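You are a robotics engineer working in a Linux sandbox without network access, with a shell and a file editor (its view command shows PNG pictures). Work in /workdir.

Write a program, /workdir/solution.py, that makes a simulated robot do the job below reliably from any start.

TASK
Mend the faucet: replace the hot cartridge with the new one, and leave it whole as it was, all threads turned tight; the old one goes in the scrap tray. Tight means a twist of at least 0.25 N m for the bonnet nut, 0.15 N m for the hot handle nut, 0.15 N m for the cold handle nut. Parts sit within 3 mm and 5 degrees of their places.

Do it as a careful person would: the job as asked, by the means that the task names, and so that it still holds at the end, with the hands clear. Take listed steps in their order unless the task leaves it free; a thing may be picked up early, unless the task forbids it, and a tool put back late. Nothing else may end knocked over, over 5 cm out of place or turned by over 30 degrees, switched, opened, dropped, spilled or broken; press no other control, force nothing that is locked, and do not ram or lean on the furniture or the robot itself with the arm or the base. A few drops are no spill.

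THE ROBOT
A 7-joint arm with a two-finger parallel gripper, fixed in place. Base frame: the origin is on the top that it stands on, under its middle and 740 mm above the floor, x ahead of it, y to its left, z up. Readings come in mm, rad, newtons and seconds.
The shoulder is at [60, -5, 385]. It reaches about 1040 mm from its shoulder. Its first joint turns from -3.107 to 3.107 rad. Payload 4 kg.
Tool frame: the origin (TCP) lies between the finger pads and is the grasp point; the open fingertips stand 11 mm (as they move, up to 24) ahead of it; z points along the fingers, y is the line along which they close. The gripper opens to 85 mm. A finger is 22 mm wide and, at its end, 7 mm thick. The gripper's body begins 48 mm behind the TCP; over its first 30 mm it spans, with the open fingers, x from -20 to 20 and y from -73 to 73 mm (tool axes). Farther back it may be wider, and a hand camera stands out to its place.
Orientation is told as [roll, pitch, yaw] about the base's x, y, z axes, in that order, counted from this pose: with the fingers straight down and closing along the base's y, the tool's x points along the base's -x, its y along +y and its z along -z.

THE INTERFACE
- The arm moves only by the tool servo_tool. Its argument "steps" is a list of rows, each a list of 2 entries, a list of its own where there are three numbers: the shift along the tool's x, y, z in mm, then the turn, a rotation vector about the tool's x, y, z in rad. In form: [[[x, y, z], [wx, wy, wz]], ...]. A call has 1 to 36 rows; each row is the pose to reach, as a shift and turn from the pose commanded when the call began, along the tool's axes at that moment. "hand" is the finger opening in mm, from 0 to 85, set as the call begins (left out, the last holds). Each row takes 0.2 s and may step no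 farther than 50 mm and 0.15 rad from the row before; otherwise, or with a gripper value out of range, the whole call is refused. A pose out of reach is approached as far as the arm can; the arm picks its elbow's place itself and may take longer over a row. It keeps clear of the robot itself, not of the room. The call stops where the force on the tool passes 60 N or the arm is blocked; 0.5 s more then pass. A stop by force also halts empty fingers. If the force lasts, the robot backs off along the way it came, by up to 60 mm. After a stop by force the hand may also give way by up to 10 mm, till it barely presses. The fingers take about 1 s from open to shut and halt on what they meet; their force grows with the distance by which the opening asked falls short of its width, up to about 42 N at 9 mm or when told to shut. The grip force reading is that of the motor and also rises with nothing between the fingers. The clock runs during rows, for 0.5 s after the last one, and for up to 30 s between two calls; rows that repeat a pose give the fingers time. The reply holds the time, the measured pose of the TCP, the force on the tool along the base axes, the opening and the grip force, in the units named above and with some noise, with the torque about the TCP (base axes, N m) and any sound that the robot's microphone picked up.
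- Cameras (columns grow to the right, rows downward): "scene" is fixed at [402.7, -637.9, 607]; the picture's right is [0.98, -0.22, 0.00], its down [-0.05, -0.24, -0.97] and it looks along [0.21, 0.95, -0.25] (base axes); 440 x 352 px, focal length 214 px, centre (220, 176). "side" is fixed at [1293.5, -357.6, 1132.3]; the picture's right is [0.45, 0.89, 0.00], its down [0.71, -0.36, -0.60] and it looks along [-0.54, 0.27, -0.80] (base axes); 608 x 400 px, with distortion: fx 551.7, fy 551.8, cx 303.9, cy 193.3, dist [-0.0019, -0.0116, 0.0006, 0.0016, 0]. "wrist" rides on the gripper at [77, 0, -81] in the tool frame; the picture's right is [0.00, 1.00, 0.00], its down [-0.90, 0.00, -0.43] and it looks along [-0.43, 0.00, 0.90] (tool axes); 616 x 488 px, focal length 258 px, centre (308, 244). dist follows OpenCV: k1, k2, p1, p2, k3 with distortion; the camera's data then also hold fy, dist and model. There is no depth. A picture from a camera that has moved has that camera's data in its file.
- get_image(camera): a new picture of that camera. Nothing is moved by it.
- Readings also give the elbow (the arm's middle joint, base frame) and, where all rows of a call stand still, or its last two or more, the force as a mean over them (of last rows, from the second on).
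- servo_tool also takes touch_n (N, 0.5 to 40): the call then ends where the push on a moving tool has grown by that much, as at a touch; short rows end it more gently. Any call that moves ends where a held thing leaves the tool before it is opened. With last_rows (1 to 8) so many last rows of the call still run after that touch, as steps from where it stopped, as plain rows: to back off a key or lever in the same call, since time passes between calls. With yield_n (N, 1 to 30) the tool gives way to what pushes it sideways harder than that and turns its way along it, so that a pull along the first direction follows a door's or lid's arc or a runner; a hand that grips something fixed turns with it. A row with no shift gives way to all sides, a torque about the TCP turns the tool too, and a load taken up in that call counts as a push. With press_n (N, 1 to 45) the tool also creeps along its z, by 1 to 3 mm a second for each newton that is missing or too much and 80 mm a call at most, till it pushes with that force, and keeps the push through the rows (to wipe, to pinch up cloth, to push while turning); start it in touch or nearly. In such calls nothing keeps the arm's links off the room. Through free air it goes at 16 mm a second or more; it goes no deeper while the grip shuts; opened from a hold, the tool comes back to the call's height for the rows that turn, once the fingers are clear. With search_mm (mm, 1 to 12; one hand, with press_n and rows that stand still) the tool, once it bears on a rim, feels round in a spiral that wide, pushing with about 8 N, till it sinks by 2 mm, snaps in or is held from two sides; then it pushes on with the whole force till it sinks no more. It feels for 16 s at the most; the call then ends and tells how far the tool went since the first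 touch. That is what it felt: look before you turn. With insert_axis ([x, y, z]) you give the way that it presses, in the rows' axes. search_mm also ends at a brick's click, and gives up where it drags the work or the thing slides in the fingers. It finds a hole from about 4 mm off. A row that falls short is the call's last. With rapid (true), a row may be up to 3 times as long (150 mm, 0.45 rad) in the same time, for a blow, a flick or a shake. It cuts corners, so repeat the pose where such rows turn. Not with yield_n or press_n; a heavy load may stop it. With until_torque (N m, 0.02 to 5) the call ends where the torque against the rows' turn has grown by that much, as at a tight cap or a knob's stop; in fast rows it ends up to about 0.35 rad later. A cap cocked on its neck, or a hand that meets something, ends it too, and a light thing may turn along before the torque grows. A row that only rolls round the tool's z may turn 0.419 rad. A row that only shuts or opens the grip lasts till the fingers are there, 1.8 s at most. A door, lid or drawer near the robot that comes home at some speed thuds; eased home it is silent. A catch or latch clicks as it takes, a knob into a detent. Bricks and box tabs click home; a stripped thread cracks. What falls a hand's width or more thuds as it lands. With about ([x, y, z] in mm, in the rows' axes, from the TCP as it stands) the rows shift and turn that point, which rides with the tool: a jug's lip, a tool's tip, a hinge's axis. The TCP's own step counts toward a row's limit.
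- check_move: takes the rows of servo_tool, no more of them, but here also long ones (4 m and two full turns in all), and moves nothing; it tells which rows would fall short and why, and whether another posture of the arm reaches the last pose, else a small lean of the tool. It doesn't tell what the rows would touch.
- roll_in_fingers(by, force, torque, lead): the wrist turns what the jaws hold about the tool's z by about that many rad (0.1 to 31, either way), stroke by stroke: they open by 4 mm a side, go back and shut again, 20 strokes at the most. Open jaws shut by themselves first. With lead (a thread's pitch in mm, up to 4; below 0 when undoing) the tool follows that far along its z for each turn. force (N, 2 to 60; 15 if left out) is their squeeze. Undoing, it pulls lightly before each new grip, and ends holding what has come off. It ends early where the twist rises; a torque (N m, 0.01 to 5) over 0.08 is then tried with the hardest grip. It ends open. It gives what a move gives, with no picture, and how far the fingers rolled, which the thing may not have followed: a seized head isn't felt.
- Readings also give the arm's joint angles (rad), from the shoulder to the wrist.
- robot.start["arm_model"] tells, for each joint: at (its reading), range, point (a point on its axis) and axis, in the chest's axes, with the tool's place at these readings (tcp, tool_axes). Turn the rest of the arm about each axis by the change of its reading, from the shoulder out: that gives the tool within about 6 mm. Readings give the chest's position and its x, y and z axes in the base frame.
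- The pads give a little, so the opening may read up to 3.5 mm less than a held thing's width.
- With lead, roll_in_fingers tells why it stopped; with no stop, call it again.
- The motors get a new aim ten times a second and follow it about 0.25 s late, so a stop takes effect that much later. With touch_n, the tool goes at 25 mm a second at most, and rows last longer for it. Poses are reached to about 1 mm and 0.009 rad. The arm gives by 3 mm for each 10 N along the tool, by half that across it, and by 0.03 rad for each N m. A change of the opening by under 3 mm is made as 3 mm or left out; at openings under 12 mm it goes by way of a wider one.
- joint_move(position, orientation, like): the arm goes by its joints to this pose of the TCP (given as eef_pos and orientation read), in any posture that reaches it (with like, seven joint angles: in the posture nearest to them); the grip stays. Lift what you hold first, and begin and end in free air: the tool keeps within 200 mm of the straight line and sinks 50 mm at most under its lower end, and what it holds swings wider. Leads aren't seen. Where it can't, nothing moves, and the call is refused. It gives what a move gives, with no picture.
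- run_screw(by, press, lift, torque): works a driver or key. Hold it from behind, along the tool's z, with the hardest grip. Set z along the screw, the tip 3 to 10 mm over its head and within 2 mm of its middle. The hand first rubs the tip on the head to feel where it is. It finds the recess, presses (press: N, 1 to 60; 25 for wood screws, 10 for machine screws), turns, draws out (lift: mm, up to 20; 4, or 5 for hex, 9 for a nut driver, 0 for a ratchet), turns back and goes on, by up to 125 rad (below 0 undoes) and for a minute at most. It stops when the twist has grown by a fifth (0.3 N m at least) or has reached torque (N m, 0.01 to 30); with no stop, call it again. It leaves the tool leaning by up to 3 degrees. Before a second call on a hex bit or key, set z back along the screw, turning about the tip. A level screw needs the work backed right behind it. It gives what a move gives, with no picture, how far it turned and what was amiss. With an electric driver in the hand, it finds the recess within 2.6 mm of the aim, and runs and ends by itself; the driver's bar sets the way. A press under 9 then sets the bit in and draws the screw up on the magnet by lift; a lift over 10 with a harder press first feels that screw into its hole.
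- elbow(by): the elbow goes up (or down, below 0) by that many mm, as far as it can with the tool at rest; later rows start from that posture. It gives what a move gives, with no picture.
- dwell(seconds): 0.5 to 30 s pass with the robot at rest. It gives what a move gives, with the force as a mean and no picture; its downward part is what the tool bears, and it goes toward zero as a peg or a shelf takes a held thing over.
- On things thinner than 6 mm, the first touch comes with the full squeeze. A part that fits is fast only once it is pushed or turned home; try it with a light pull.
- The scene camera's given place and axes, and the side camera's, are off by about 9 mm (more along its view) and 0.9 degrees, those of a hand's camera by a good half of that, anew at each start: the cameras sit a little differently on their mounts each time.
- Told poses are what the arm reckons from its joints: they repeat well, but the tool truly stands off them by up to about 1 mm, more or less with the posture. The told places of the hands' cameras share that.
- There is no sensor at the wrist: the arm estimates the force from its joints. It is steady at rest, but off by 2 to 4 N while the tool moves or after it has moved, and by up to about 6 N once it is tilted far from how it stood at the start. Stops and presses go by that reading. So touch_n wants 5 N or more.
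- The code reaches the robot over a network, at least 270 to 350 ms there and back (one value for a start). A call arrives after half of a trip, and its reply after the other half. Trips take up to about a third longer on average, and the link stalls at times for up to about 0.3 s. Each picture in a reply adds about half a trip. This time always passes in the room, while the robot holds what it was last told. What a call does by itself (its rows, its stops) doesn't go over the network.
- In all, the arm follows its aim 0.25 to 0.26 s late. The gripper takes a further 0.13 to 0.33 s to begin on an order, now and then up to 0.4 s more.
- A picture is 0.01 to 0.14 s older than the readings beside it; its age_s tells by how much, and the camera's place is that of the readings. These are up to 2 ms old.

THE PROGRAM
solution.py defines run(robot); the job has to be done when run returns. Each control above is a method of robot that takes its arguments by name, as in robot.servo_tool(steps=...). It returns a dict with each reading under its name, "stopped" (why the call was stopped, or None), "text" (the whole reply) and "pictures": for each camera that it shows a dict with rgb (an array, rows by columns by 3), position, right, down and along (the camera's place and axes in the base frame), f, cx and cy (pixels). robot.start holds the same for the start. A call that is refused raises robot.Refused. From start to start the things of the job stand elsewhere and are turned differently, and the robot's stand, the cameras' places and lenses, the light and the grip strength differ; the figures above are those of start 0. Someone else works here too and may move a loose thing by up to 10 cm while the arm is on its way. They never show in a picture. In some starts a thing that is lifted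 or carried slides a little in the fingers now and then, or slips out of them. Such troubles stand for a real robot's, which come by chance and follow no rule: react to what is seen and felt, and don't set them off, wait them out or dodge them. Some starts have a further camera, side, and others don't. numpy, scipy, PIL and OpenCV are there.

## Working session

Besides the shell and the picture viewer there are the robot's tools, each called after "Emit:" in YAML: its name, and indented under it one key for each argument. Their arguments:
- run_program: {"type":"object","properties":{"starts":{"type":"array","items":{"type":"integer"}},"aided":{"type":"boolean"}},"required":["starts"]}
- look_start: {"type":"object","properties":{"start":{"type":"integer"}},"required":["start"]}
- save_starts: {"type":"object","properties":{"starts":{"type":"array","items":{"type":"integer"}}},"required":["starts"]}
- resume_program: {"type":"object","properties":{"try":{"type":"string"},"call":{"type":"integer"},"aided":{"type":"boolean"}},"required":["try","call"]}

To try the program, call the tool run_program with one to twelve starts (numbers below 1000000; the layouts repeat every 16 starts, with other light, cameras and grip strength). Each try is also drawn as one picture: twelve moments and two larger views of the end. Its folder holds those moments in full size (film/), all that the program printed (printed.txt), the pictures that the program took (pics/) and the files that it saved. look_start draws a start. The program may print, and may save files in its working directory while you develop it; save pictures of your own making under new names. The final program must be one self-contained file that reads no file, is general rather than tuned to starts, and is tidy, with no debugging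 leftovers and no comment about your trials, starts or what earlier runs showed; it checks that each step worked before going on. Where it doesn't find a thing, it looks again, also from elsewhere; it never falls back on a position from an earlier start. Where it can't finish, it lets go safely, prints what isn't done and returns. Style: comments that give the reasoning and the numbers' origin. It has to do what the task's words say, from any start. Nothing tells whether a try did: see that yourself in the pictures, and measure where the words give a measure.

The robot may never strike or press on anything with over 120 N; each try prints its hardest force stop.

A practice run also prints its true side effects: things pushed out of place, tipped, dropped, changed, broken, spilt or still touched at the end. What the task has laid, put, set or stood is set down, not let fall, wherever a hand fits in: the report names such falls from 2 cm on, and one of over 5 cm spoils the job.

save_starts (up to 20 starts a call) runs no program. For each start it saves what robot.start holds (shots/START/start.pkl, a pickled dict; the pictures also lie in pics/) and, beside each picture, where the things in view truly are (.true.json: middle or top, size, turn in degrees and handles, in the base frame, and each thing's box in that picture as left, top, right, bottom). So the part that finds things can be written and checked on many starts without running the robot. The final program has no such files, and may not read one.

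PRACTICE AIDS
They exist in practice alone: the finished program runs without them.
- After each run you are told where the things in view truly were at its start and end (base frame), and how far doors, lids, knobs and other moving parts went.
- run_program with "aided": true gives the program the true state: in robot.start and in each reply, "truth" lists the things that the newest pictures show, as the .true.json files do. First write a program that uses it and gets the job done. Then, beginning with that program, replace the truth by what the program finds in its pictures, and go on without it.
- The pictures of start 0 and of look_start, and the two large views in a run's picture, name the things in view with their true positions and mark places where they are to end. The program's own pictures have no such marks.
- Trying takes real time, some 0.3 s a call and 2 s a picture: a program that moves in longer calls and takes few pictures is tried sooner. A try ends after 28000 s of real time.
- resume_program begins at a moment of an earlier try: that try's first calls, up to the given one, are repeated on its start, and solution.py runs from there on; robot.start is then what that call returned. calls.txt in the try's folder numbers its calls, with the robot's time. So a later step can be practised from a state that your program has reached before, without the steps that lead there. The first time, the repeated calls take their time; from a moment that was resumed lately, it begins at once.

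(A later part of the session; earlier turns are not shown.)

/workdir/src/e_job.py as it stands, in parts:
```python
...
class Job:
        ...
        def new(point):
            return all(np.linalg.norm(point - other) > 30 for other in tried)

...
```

View /workdir/runs/052_start126/film.png

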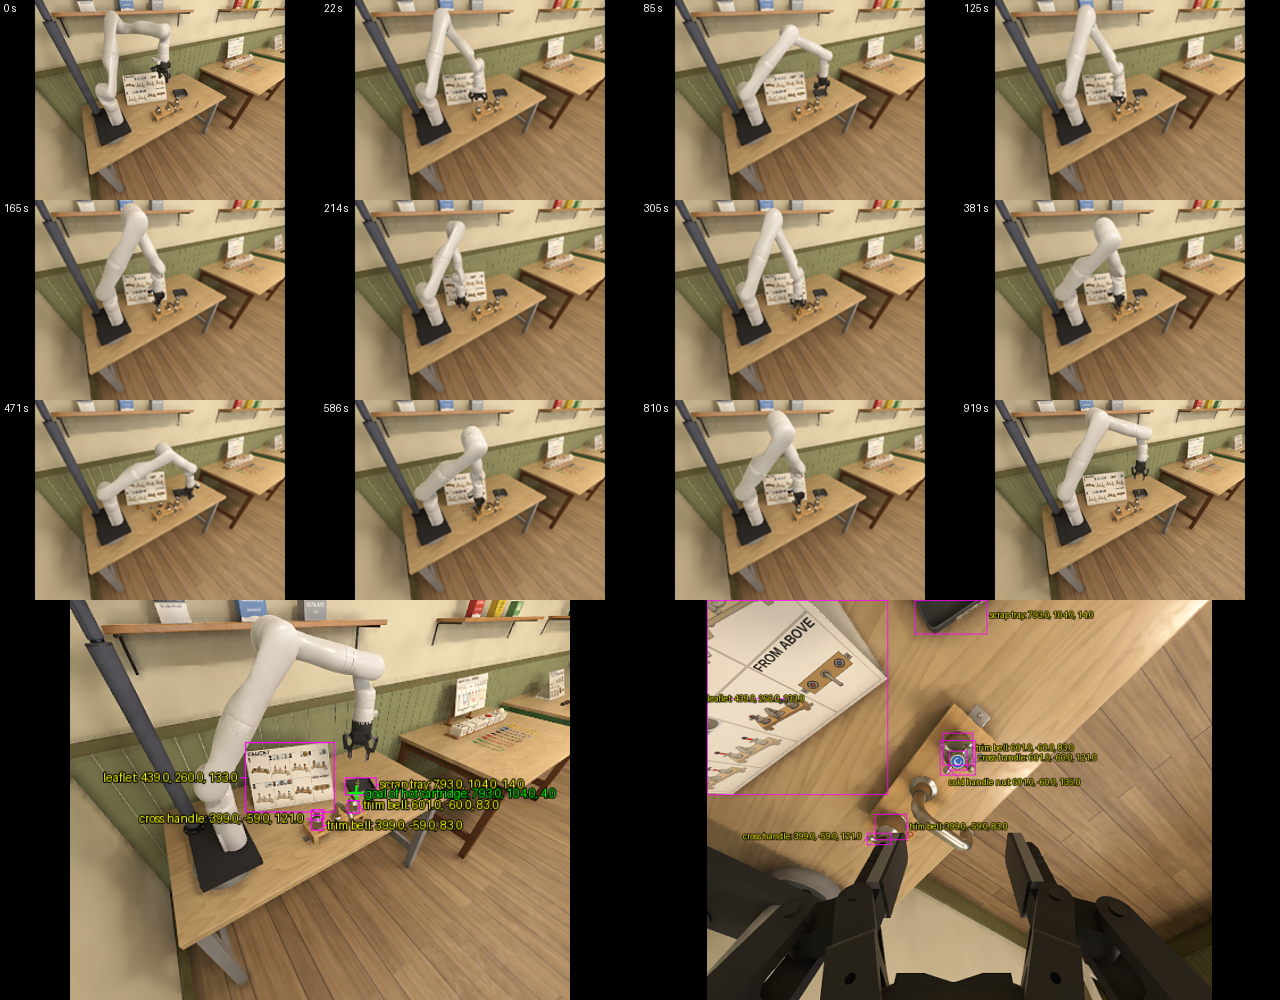

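```bash
cd /workdir/runs/052_start126 && cat printed.txt | head -60; ls film; ls pics | wc -l; ls pics | tail -30; grep -n "" calls.txt | sed -n '1,3p'; wc -l calls.txt
```

```text
The faucet is mended.
00_0s.png
01_22s.png
02_85s.png
03_125s.png
04_165s.png
05_214s.png
06_305s.png
07_381s.png
08_471s.png
09_586s.png
10_810s.png
11_919s.png
104
285_wrist.json
285_wrist.png
289_wrist.json
289_wrist.png
334_wrist.json
334_wrist.png
337_wrist.json
337_wrist.png
341_wrist.json
341_wrist.png
345_wrist.json
345_wrist.png
351_wrist.json
351_wrist.png
354_wrist.json
354_wrist.png
358_wrist.json
358_wrist.png
362_wrist.json
362_wrist.png
367_wrist.json
367_wrist.png
370_wrist.json
370_wrist.png
374_wrist.json
374_wrist.png
377_wrist.json
377_wrist.png
420_wrist.json
420_wrist.png
1:1 0.2 s get_image
2:2 6.0 s servo_tool
3:3 8.0 s servo_tool
388 calls.txt
```

```bash
cd /workdir && ls src && grep -n "tray" solution.py | head -60
```

```text
a_geometry.py
b_arm.py
c_world.py
d_vision.py
e_job.py
4:on the table, the old cartridge goes into the scrap tray, and the stack is rebuilt round the new one.
406:# the spout. The sizes of the faucet, its parts, the tray and the leaflet are measured on the things.
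573:def tray_floor(tray):
574:    return block(tray, *np.outer(TRAY_HALF, [-1, 1]), (0, TRAY_FLOOR))
577:def tray_solids(tray):
578:    """The tray's four walls."""
581:    return [block(tray, xs, ys, (0, TRAY_RIM)) for xs, ys in sides]
955:def find_tray(views, near, within):
956:    """The black tray's frame, and its score. Its border is taken a little under the rim."""
1177:        self.tray = self.leaflet = self.table_edge = None
1192:    def in_tray(self, part):
1194:        x, y, z = abs(self.tray.into(self.places[part].out(part.points))).max(axis=0)
1201:                + (tray_solids(self.tray) if self.tray else [])
1206:        return [TABLE, tray_floor(self.tray), deck_board(self.faucet)]
1214:        solids = self.solids(without=part) + [tray_floor(self.tray)]
1429:        solids = self.solids(without=part) + [tray_floor(self.tray)]
1475:    def tray_stances(self, grip, rest):
1476:        """Tool poses that rest the held part in the tray, from its middle outward."""
1479:            pose, room = self.stances(grip, grip.part.resting(rest, self.tray.out(spot)))[0]
1614:        self.find_tray(views, bench.faucet.out([150, 50, 0]), 450)
1627:    def find_tray(self, views, near, within):
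1628:        """Seeks the tray near a point in these pictures, then from elsewhere. Half its border has to show."""
1631:            tray, score = find_tray(views, near, within)
1633:                self.bench.tray = tray
1636:                raise Failure("the scrap tray was not found")
1965:        """Sets the part down in the tray, with a grip that reaches there."""
1967:        if not bench.in_tray(part):
1968:            self.take(part, lambda plan: self.first_manageable(bench.tray_stances(plan.grip, plan.rest), plan.grip))
1969:            self.set_down(self.over_tray())
1971:        if not bench.in_tray(part):
1972:            raise Mishap("it did not stay in the tray")
1974:    def over_tray(self):
1975:        """Carries the part to the tray, wherever that has got to, and returns the pose that sets it down there."""
1978:            pose = self.first_manageable(bench.tray_stances(self.grip, self.rest), self.grip)
1980:                raise Mishap("this grip does not reach into the tray")
1981:            if before and np.linalg.norm(bench.tray.p - before.p) < 8:
1983:            before = bench.tray
1984:            self.find_tray([self.look_from(pulled_into_reach(pose.raised(70)))], before.p, 130)
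1985:        raise Mishap("the tray was not where it had been seen")
```

```bash
cd /workdir/runs/052_start126 && python3 -c "
from PIL import Image
import glob
im=Image.open('film/11_919s.png');print(im.size)
fs=sorted(glob.glob('pics/*wrist.png'))
print(len(fs))
W=8
sh=Image.new('RGB',(W*205,((len(fs)+W-1)//W)*163))
from PIL import ImageDraw
for i,f in enumerate(fs):
    t=Image.open(f).resize((205,163));ImageDraw.Draw(t).text((2,2),f[5:8],fill='red');sh.paste(t,((i%W)*205,(i//W)*163))
sh.save('/tmp/sheet126.png')
"
```

```text
(640, 400)
50
```

View /tmp/sheet126.png

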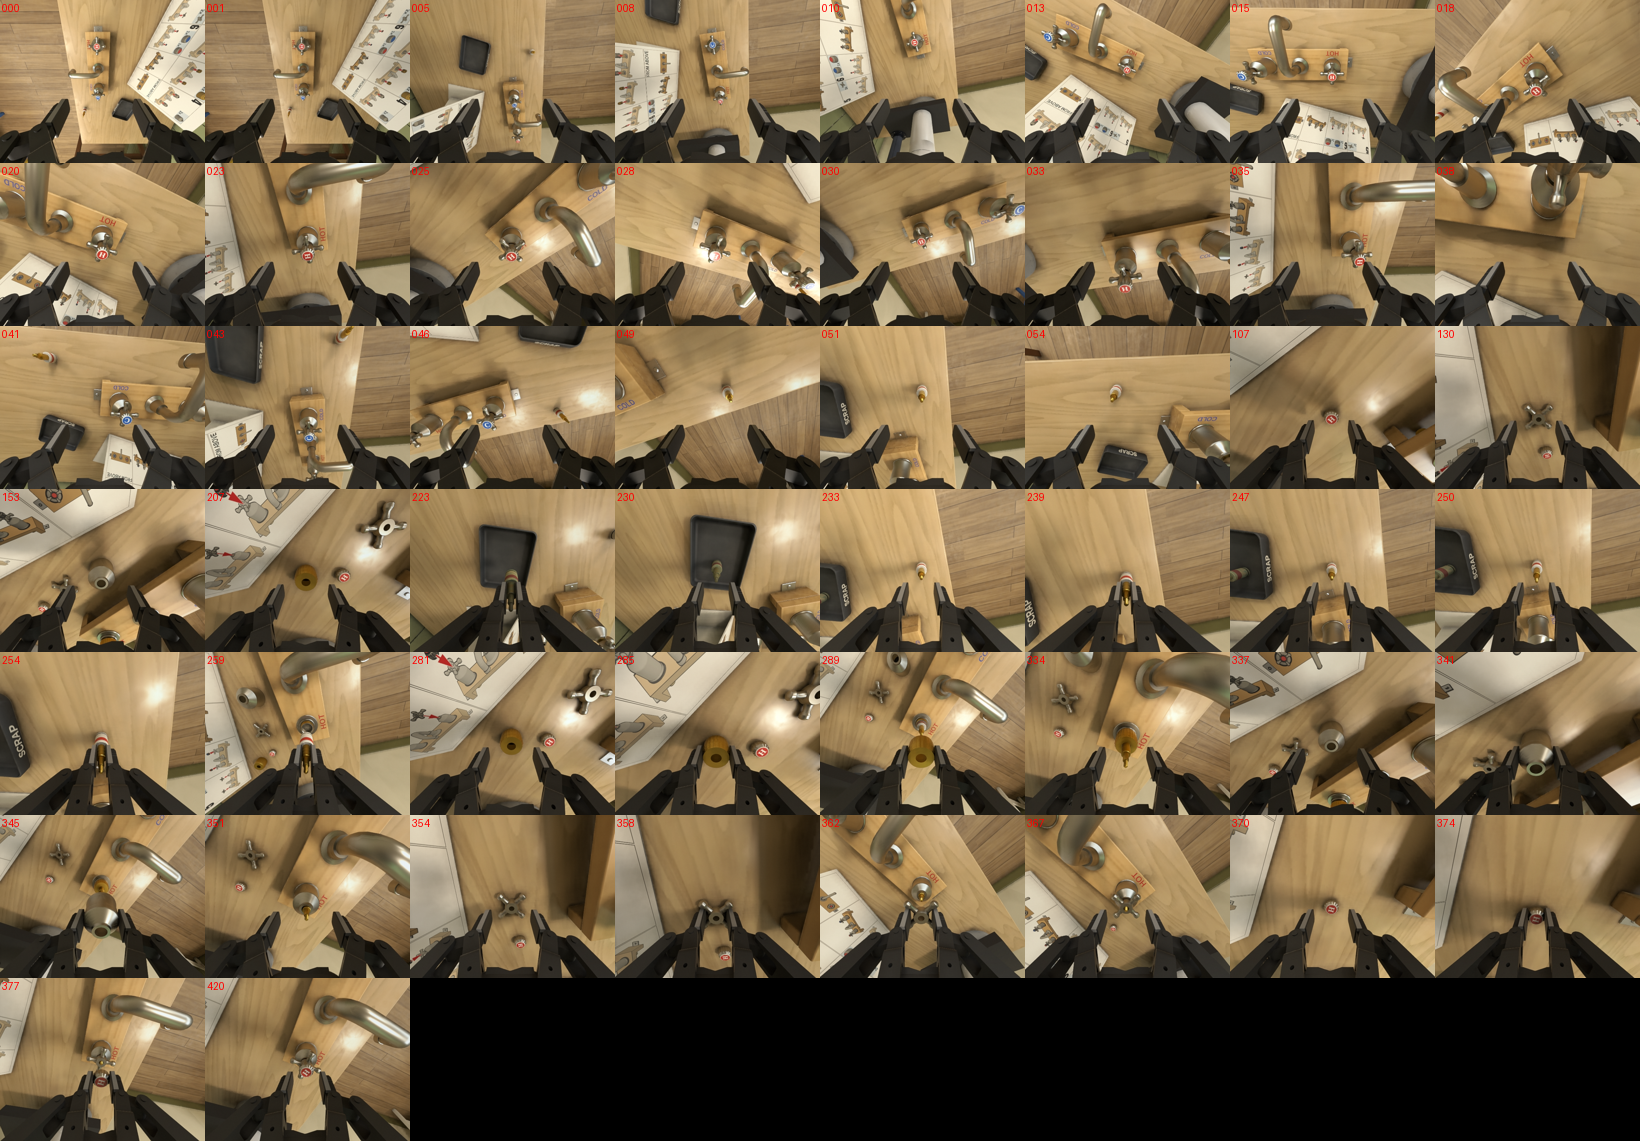

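Emit:
run_program:
  starts: [129,130,131,133,134,136,140]

```text
start 129: the program ran to its end; ended at 967 s after 463 calls; force stops 0; side effects: none; picture: runs/053_start129/film.png
truly, at the start (base frame, mm): new cartridge middle [786.0, -204.0, 40.0], turned -87.0 degrees; trim bell middle [449.0, -110.0, 83.0], turned 0.0 degrees; cross handle middle [449.0, -110.0, 121.0], turned 0.0 degrees; trim bell middle [651.0, -110.0, 83.0], turned 0.0 degrees; cross handle middle [651.0, -110.0, 121.0], turned 0.0 degrees; hot handle nut middle [449.0, -110.0, 135.0], turned 0.0 degrees; cold handle nut middle [651.0, -110.0, 135.0], turned 0.0 degrees; scrap tray inside top [828.0, 33.0, 4.0], turned 7.0 degrees; leaflet middle [468.0, 242.0, 133.0], turned 18.0 degrees
truly, at the end (base frame, mm): new cartridge middle [449.0, -110.0, 95.0], turned -87.0 degrees; trim bell middle [449.0, -110.0, 83.0], turned 0.0 degrees; cross handle middle [450.0, -110.0, 121.0], turned 0.0 degrees; trim bell middle [651.0, -110.0, 83.0], turned 0.0 degrees; cross handle middle [651.0, -110.0, 121.0], turned 0.0 degrees; hot handle nut middle [449.0, -110.0, 135.0], turned -22.0 degrees; cold handle nut middle [651.0, -110.0, 135.0], turned -6.0 degrees; hot cartridge middle [791.0, 43.0, 44.0], turned 14.0 degrees; scrap tray inside top [828.0, 33.0, 4.0], turned 7.0 degrees; scrap tray middle [828.0, 33.0, 14.0], turned 7.0 degrees
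The faucet is mended.

start 130: the program ran to its end; ended at 997 s after 403 calls; force stops 0; side effects: none; picture: runs/053_start130/film.png
truly, at the start (base frame, mm): new cartridge middle [679.0, -39.0, 40.0], turned -18.0 degrees; trim bell middle [399.0, 40.0, 83.0], turned 0.0 degrees; cross handle middle [399.0, 40.0, 121.0], turned 0.0 degrees; trim bell middle [601.0, 40.0, 83.0], turned 0.0 degrees; cross handle middle [601.0, 40.0, 121.0], turned 0.0 degrees; hot handle nut middle [399.0, 40.0, 135.0], turned 0.0 degrees; cold handle nut middle [601.0, 40.0, 135.0], turned 0.0 degrees; scrap tray inside top [820.0, 87.0, 4.0], turned -32.0 degrees
truly, at the end (base frame, mm): new cartridge middle [399.0, 40.0, 95.0], turned -11.0 degrees; trim bell middle [399.0, 40.0, 83.0], turned -3.0 degrees; cross handle middle [399.0, 40.0, 121.0], turned 0.0 degrees; trim bell middle [601.0, 40.0, 83.0], turned 0.0 degrees; cross handle middle [601.0, 40.0, 121.0], turned 0.0 degrees; hot handle nut middle [399.0, 40.0, 135.0], turned -100.0 degrees; cold handle nut middle [601.0, 40.0, 135.0], turned -7.0 degrees; hot cartridge middle [780.0, 94.0, 44.0], turned 1.0 degrees; scrap tray inside top [820.0, 87.0, 4.0], turned -32.0 degrees; scrap tray middle [820.0, 87.0, 14.0], turned -32.0 degrees
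While taking off the handle nut: it slipped out of the fingers.
While fitting the new cartridge: it slipped out of the fingers.
The faucet is mended.

start 131: the program ran to its end; ended at 923 s after 380 calls; force stops 0; side effects: none; picture: runs/053_start131/film.png
truly, at the start (base frame, mm): new cartridge middle [710.0, -22.0, 40.0], turned 145.0 degrees; trim bell middle [399.0, 40.0, 83.0], turned 0.0 degrees; cross handle middle [399.0, 40.0, 121.0], turned 0.0 degrees; trim bell middle [601.0, 40.0, 83.0], turned 0.0 degrees; cross handle middle [601.0, 40.0, 121.0], turned 0.0 degrees; hot handle nut middle [399.0, 40.0, 135.0], turned 0.0 degrees; cold handle nut middle [601.0, 40.0, 135.0], turned 0.0 degrees; scrap tray inside top [814.0, 170.0, 4.0], turned 2.0 degrees
truly, at the end (base frame, mm): new cartridge middle [399.0, 40.0, 95.0], turned 145.0 degrees; trim bell middle [399.0, 40.0, 83.0], turned 0.0 degrees; cross handle middle [399.0, 40.0, 121.0], turned -1.0 degrees; trim bell middle [601.0, 40.0, 83.0], turned 0.0 degrees; cross handle middle [601.0, 40.0, 121.0], turned 0.0 degrees; hot handle nut middle [399.0, 40.0, 135.0], turned -30.0 degrees; cold handle nut middle [601.0, 40.0, 135.0], turned -5.0 degrees; scrap tray inside top [814.0, 170.0, 4.0], turned 2.0 degrees; scrap tray middle [814.0, 170.0, 14.0], turned 2.0 degrees
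While scrapping the old cartridge: this grip does not reach into the tray.
The faucet is mended.

start 133: the program ran to its end; ended at 859 s after 369 calls; force stops 0; side effects: none; picture: runs/053_start133/film.png
truly, at the start (base frame, mm): new cartridge middle [803.0, -104.0, 40.0], turned -135.0 degrees; trim bell middle [349.0, -10.0, 83.0], turned 0.0 degrees; cross handle middle [349.0, -10.0, 121.0], turned 0.0 degrees; trim bell middle [551.0, -10.0, 83.0], turned 0.0 degrees; cross handle middle [551.0, -10.0, 121.0], turned 0.0 degrees; hot handle nut middle [349.0, -10.0, 135.0], turned 0.0 degrees; cold handle nut middle [551.0, -10.0, 135.0], turned 0.0 degrees; scrap tray inside top [723.0, 80.0, 4.0], turned -10.0 degrees
truly, at the end (base frame, mm): new cartridge middle [349.0, -10.0, 95.0], turned -142.0 degrees; trim bell middle [349.0, -10.0, 83.0], turned 0.0 degrees; cross handle middle [350.0, -10.0, 121.0], turned 0.0 degrees; trim bell middle [551.0, -10.0, 83.0], turned 0.0 degrees; cross handle middle [551.0, -10.0, 121.0], turned 0.0 degrees; hot handle nut middle [349.0, -10.0, 135.0], turned -16.0 degrees; cold handle nut middle [551.0, -10.0, 135.0], turned -4.0 degrees; hot cartridge middle [724.0, 77.0, 44.0], turned 0.0 degrees; scrap tray inside top [723.0, 80.0, 4.0], turned -10.0 degrees; scrap tray middle [723.0, 80.0, 14.0], turned -10.0 degrees
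The faucet is mended.

start 134: the program ran to its end; ended at 851 s after 358 calls; force stops 0; side effects: none; picture: runs/053_start134/film.png
truly, at the start (base frame, mm): new cartridge middle [507.0, 126.0, 40.0], turned 33.0 degrees; trim bell middle [349.0, 40.0, 83.0], turned 0.0 degrees; cross handle middle [349.0, 40.0, 121.0], turned 0.0 degrees; trim bell middle [551.0, 40.0, 83.0], turned 0.0 degrees; cross handle middle [551.0, 40.0, 121.0], turned 0.0 degrees; hot handle nut middle [349.0, 40.0, 135.0], turned 0.0 degrees; cold handle nut middle [551.0, 40.0, 135.0], turned 0.0 degrees; scrap tray inside top [713.0, 147.0, 4.0], turned 179.0 degrees
truly, at the end (base frame, mm): new cartridge middle [350.0, 40.0, 95.0], turned -27.0 degrees; trim bell middle [349.0, 40.0, 83.0], turned 0.0 degrees; cross handle middle [349.0, 40.0, 121.0], turned 0.0 degrees; trim bell middle [551.0, 40.0, 83.0], turned 0.0 degrees; cross handle middle [551.0, 40.0, 121.0], turned 0.0 degrees; hot handle nut middle [349.0, 40.0, 135.0], turned -57.0 degrees; cold handle nut middle [551.0, 40.0, 135.0], turned -5.0 degrees; hot cartridge middle [716.0, 148.0, 44.0], turned 0.0 degrees; scrap tray inside top [713.0, 147.0, 4.0], turned 179.0 degrees; scrap tray middle [713.0, 147.0, 14.0], turned 179.0 degrees; leaflet middle [428.0, 390.0, 133.0], turned 20.0 degrees
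The faucet is mended.

start 136: the program ran to its end; ended at 868 s after 363 calls; force stops 0; side effects: none; picture: runs/053_start136/film.png
truly, at the start (base frame, mm): new cartridge middle [761.0, 60.0, 40.0], turned 26.0 degrees; trim bell middle [399.0, -10.0, 83.0], turned 0.0 degrees; cross handle middle [399.0, -10.0, 121.0], turned 0.0 degrees; trim bell middle [601.0, -10.0, 83.0], turned 0.0 degrees; cross handle middle [601.0, -10.0, 121.0], turned 0.0 degrees; hot handle nut middle [399.0, -10.0, 135.0], turned 0.0 degrees; cold handle nut middle [601.0, -10.0, 135.0], turned 0.0 degrees; scrap tray inside top [755.0, 182.0, 4.0], turned 6.0 degrees
truly, at the end (base frame, mm): new cartridge middle [400.0, -10.0, 95.0], turned 26.0 degrees; trim bell middle [399.0, -10.0, 83.0], turned -5.0 degrees; cross handle middle [400.0, -10.0, 121.0], turned 1.0 degrees; trim bell middle [601.0, -10.0, 83.0], turned 0.0 degrees; cross handle middle [601.0, -10.0, 121.0], turned 0.0 degrees; hot handle nut middle [399.0, -10.0, 135.0], turned -21.0 degrees; cold handle nut middle [601.0, -10.0, 135.0], turned -5.0 degrees; hot cartridge middle [757.0, 182.0, 44.0], turned 10.0 degrees; scrap tray inside top [755.0, 182.0, 4.0], turned 6.0 degrees; scrap tray middle [755.0, 182.0, 14.0], turned 6.0 degrees
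The faucet is mended.

start 140: the program ran to its end; ended at 872 s after 367 calls; force stops 0; side effects: none; picture: runs/053_start140/film.png
truly, at the start (base frame, mm): new cartridge middle [807.0, 15.0, 40.0], turned -129.0 degrees; trim bell middle [449.0, 40.0, 83.0], turned 0.0 degrees; cross handle middle [449.0, 40.0, 121.0], turned 0.0 degrees; trim bell middle [651.0, 40.0, 83.0], turned 0.0 degrees; cross handle middle [651.0, 40.0, 121.0], turned 0.0 degrees; hot handle nut middle [449.0, 40.0, 135.0], turned 0.0 degrees; cold handle nut middle [651.0, 40.0, 135.0], turned 0.0 degrees; scrap tray inside top [872.0, 134.0, 4.0], turned -25.0 degrees; leaflet middle [472.0, 316.0, 133.0], turned 5.0 degrees
truly, at the end (base frame, mm): new cartridge middle [449.0, 40.0, 95.0], turned -129.0 degrees; trim bell middle [448.0, 40.0, 83.0], turned 0.0 degrees; cross handle middle [449.0, 40.0, 121.0], turned -1.0 degrees; trim bell middle [651.0, 40.0, 83.0], turned 0.0 degrees; cross handle middle [651.0, 40.0, 121.0], turned 0.0 degrees; hot handle nut middle [449.0, 40.0, 135.0], turned -31.0 degrees; cold handle nut middle [651.0, 40.0, 135.0], turned -3.0 degrees; hot cartridge middle [827.0, 126.0, 44.0], turned 1.0 degrees; scrap tray inside top [872.0, 134.0, 4.0], turned -25.0 degrees; scrap tray middle [872.0, 134.0, 14.0], turned -25.0 degrees; leaflet middle [472.0, 316.0, 133.0], turned 5.0 degrees
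The faucet is mended.
```

```bash
cd /workdir && cat > /tmp/sheet.py <<'E'
import sys,glob
from PIL import Image, ImageDraw
d,out=sys.argv[1],sys.argv[2]
lo,hi=(int(sys.argv[3]),int(sys.argv[4])) if len(sys.argv)>3 else (0,9999)
W=int(sys.argv[5]) if len(sys.argv)>5 else 6
w=1600//W;h=w*488//616
fs=[f for f in sorted(glob.glob(d+'/pics/*wrist.png'),key=lambda f:int(f.split('/')[-1].split('_')[0])) if lo<=int(f.split('/')[-1].split('_')[0])<=hi]
sh=Image.new('RGB',(W*w,((len(fs)+W-1)//W)*h))
for i,f in enumerate(fs):
    t=Image.open(f).resize((w,h));ImageDraw.Draw(t).text((2,2),f.split('/')[-1].split('_')[0],fill='red');sh.paste(t,((i%W)*w,(i//W)*h))
sh.save(out);print(len(fs))
E
python3 /tmp/sheet.py runs/053_start131 /tmp/s131.png 195 300 5
```

```text
14
```

View /tmp/s131.png

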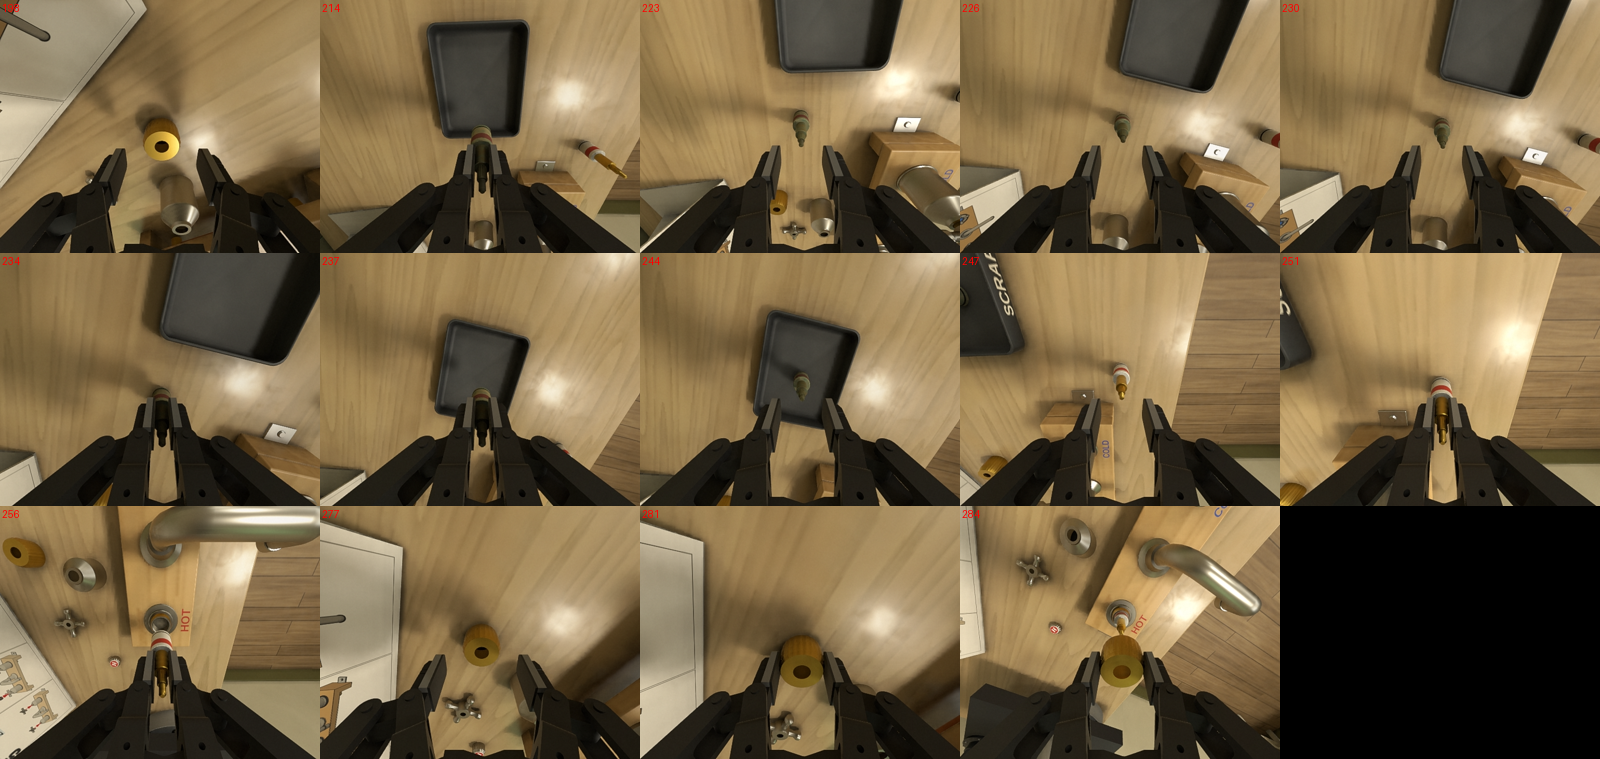

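View /workdir/runs/053_start131/film.png

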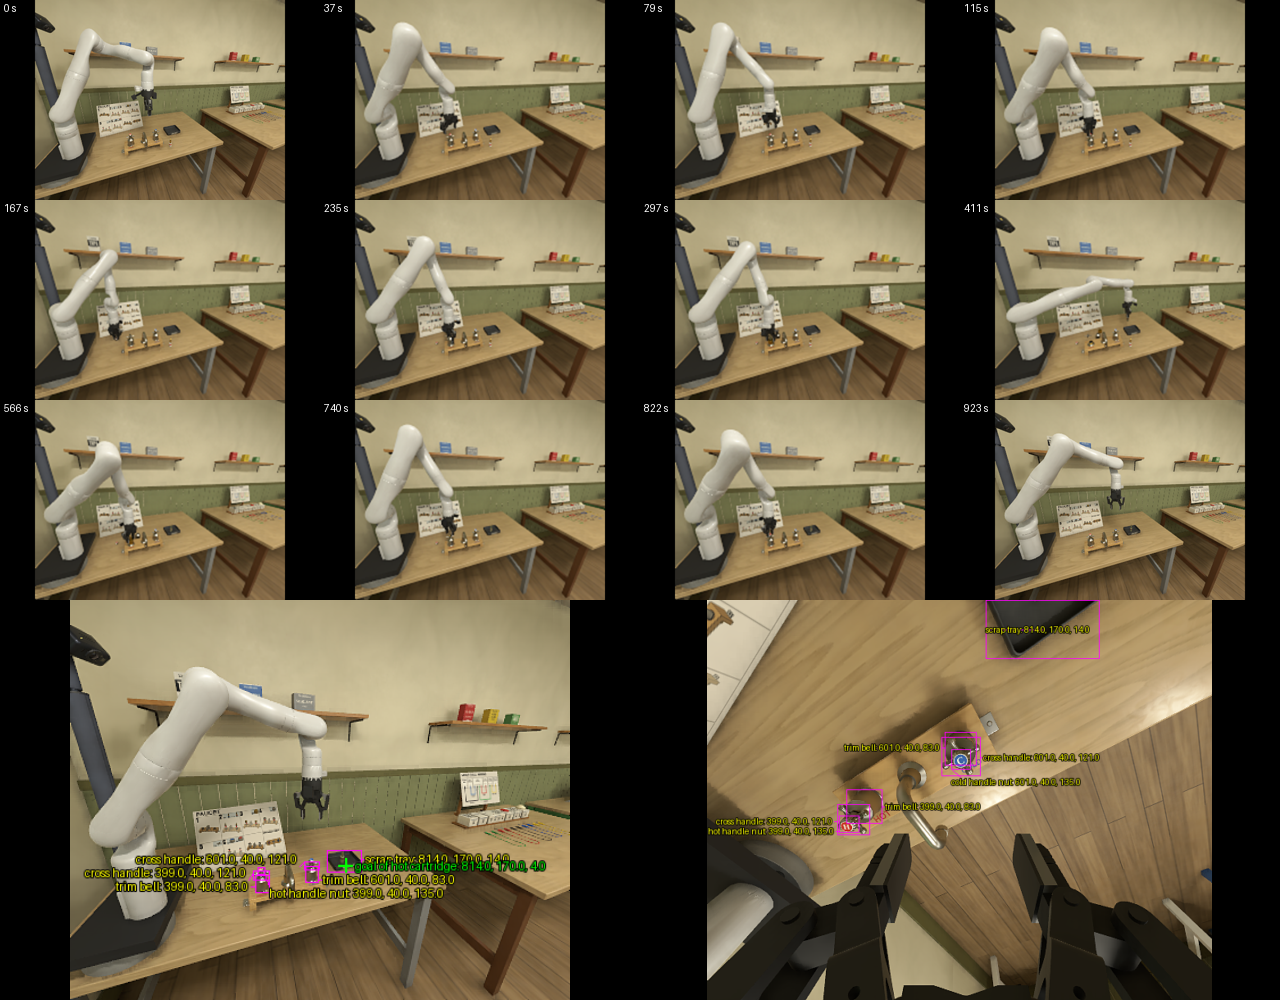

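View /workdir/runs/052_start153/film.png

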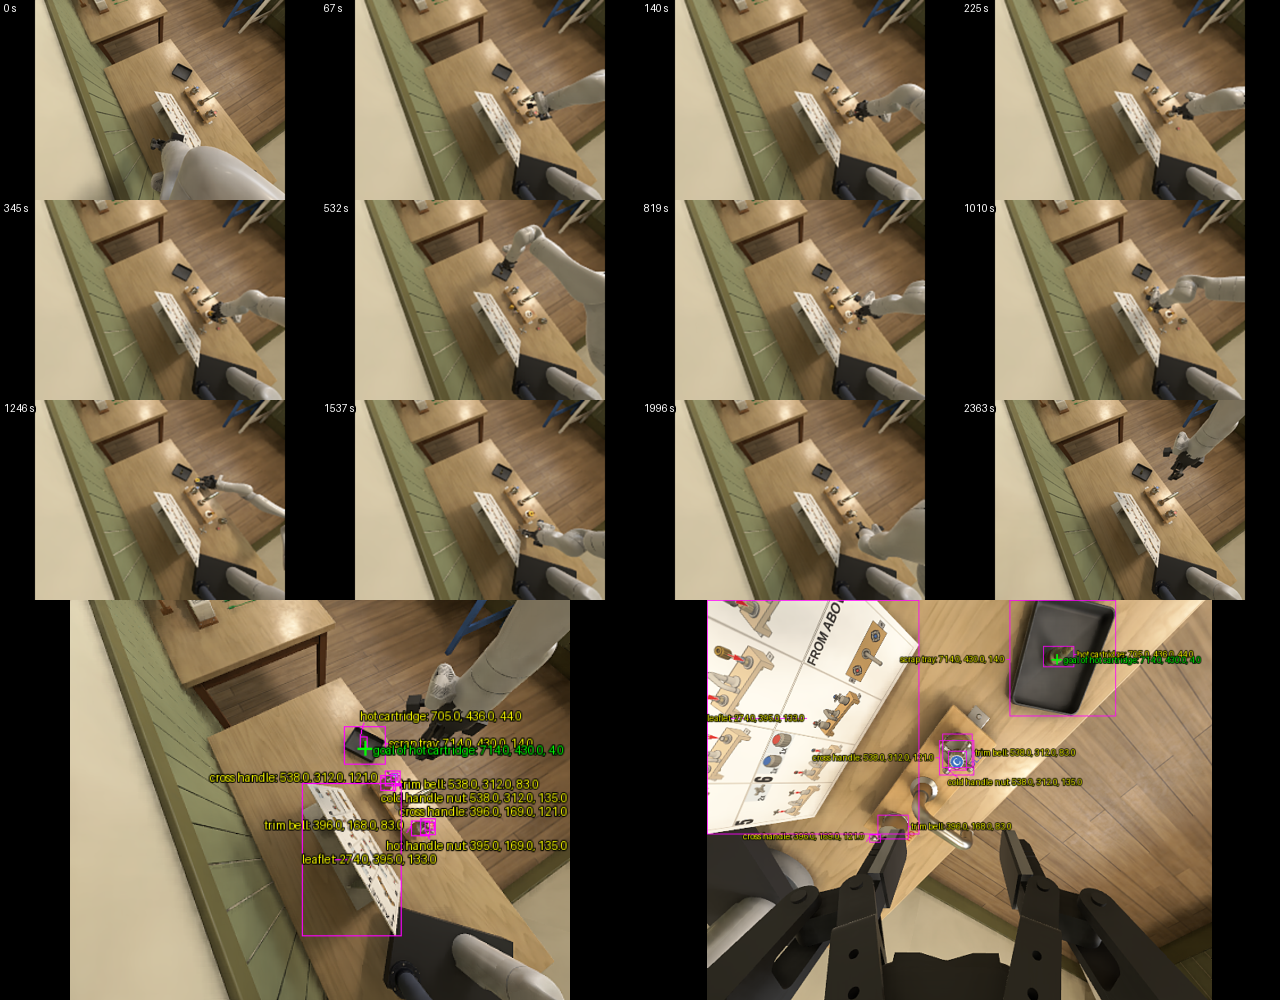

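```bash
cd /workdir && for d in runs/052_* runs/053_*; do echo "== $d $(cmp -s $d/solution.py solution.py && echo same)"; cat $d/printed.txt; done; grep -n -i -E "open\(|np\.load|imread|imwrite|pickle|truth|\btrial|start [0-9]|earlier run|TODO|debug" solution.py; python3 -m pyflakes solution.py 2>&1 | head
```

```text
== runs/052_start125 same
The faucet is mended.
== runs/052_start126 same
The faucet is mended.
== runs/052_start127 same
The faucet is mended.
== runs/052_start128 same
The faucet is mended.
== runs/052_start132 same
The faucet is mended.
== runs/052_start135 same
The faucet is mended.
== runs/052_start138 same
The faucet is mended.
== runs/052_start139 same
The faucet is mended.
== runs/052_start153 same
While taking off the bonnet nut: it slipped out of the fingers.
While fitting the new cartridge: it slipped out of the fingers.
While fitting the new cartridge: it slipped out of the fingers.
While fitting the bonnet nut: it slipped out of the fingers.
While fitting the trim bell: it slipped out of the fingers.
While fitting the handle nut: it slipped out of the fingers.
While fitting the handle nut: it slipped out of the fingers.
The faucet is mended.
== runs/053_start129 same
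The faucet is mended.
== runs/053_start130 same
While taking off the handle nut: it slipped out of the fingers.
While fitting the new cartridge: it slipped out of the fingers.
The faucet is mended.
== runs/053_start131 same
While scrapping the old cartridge: this grip does not reach into the tray.
The faucet is mended.
== runs/053_start133 same
The faucet is mended.
== runs/053_start134 same
The faucet is mended.
== runs/053_start136 same
The faucet is mended.
== runs/053_start140 same
The faucet is mended.
python3.13: No module named pyflakes
```

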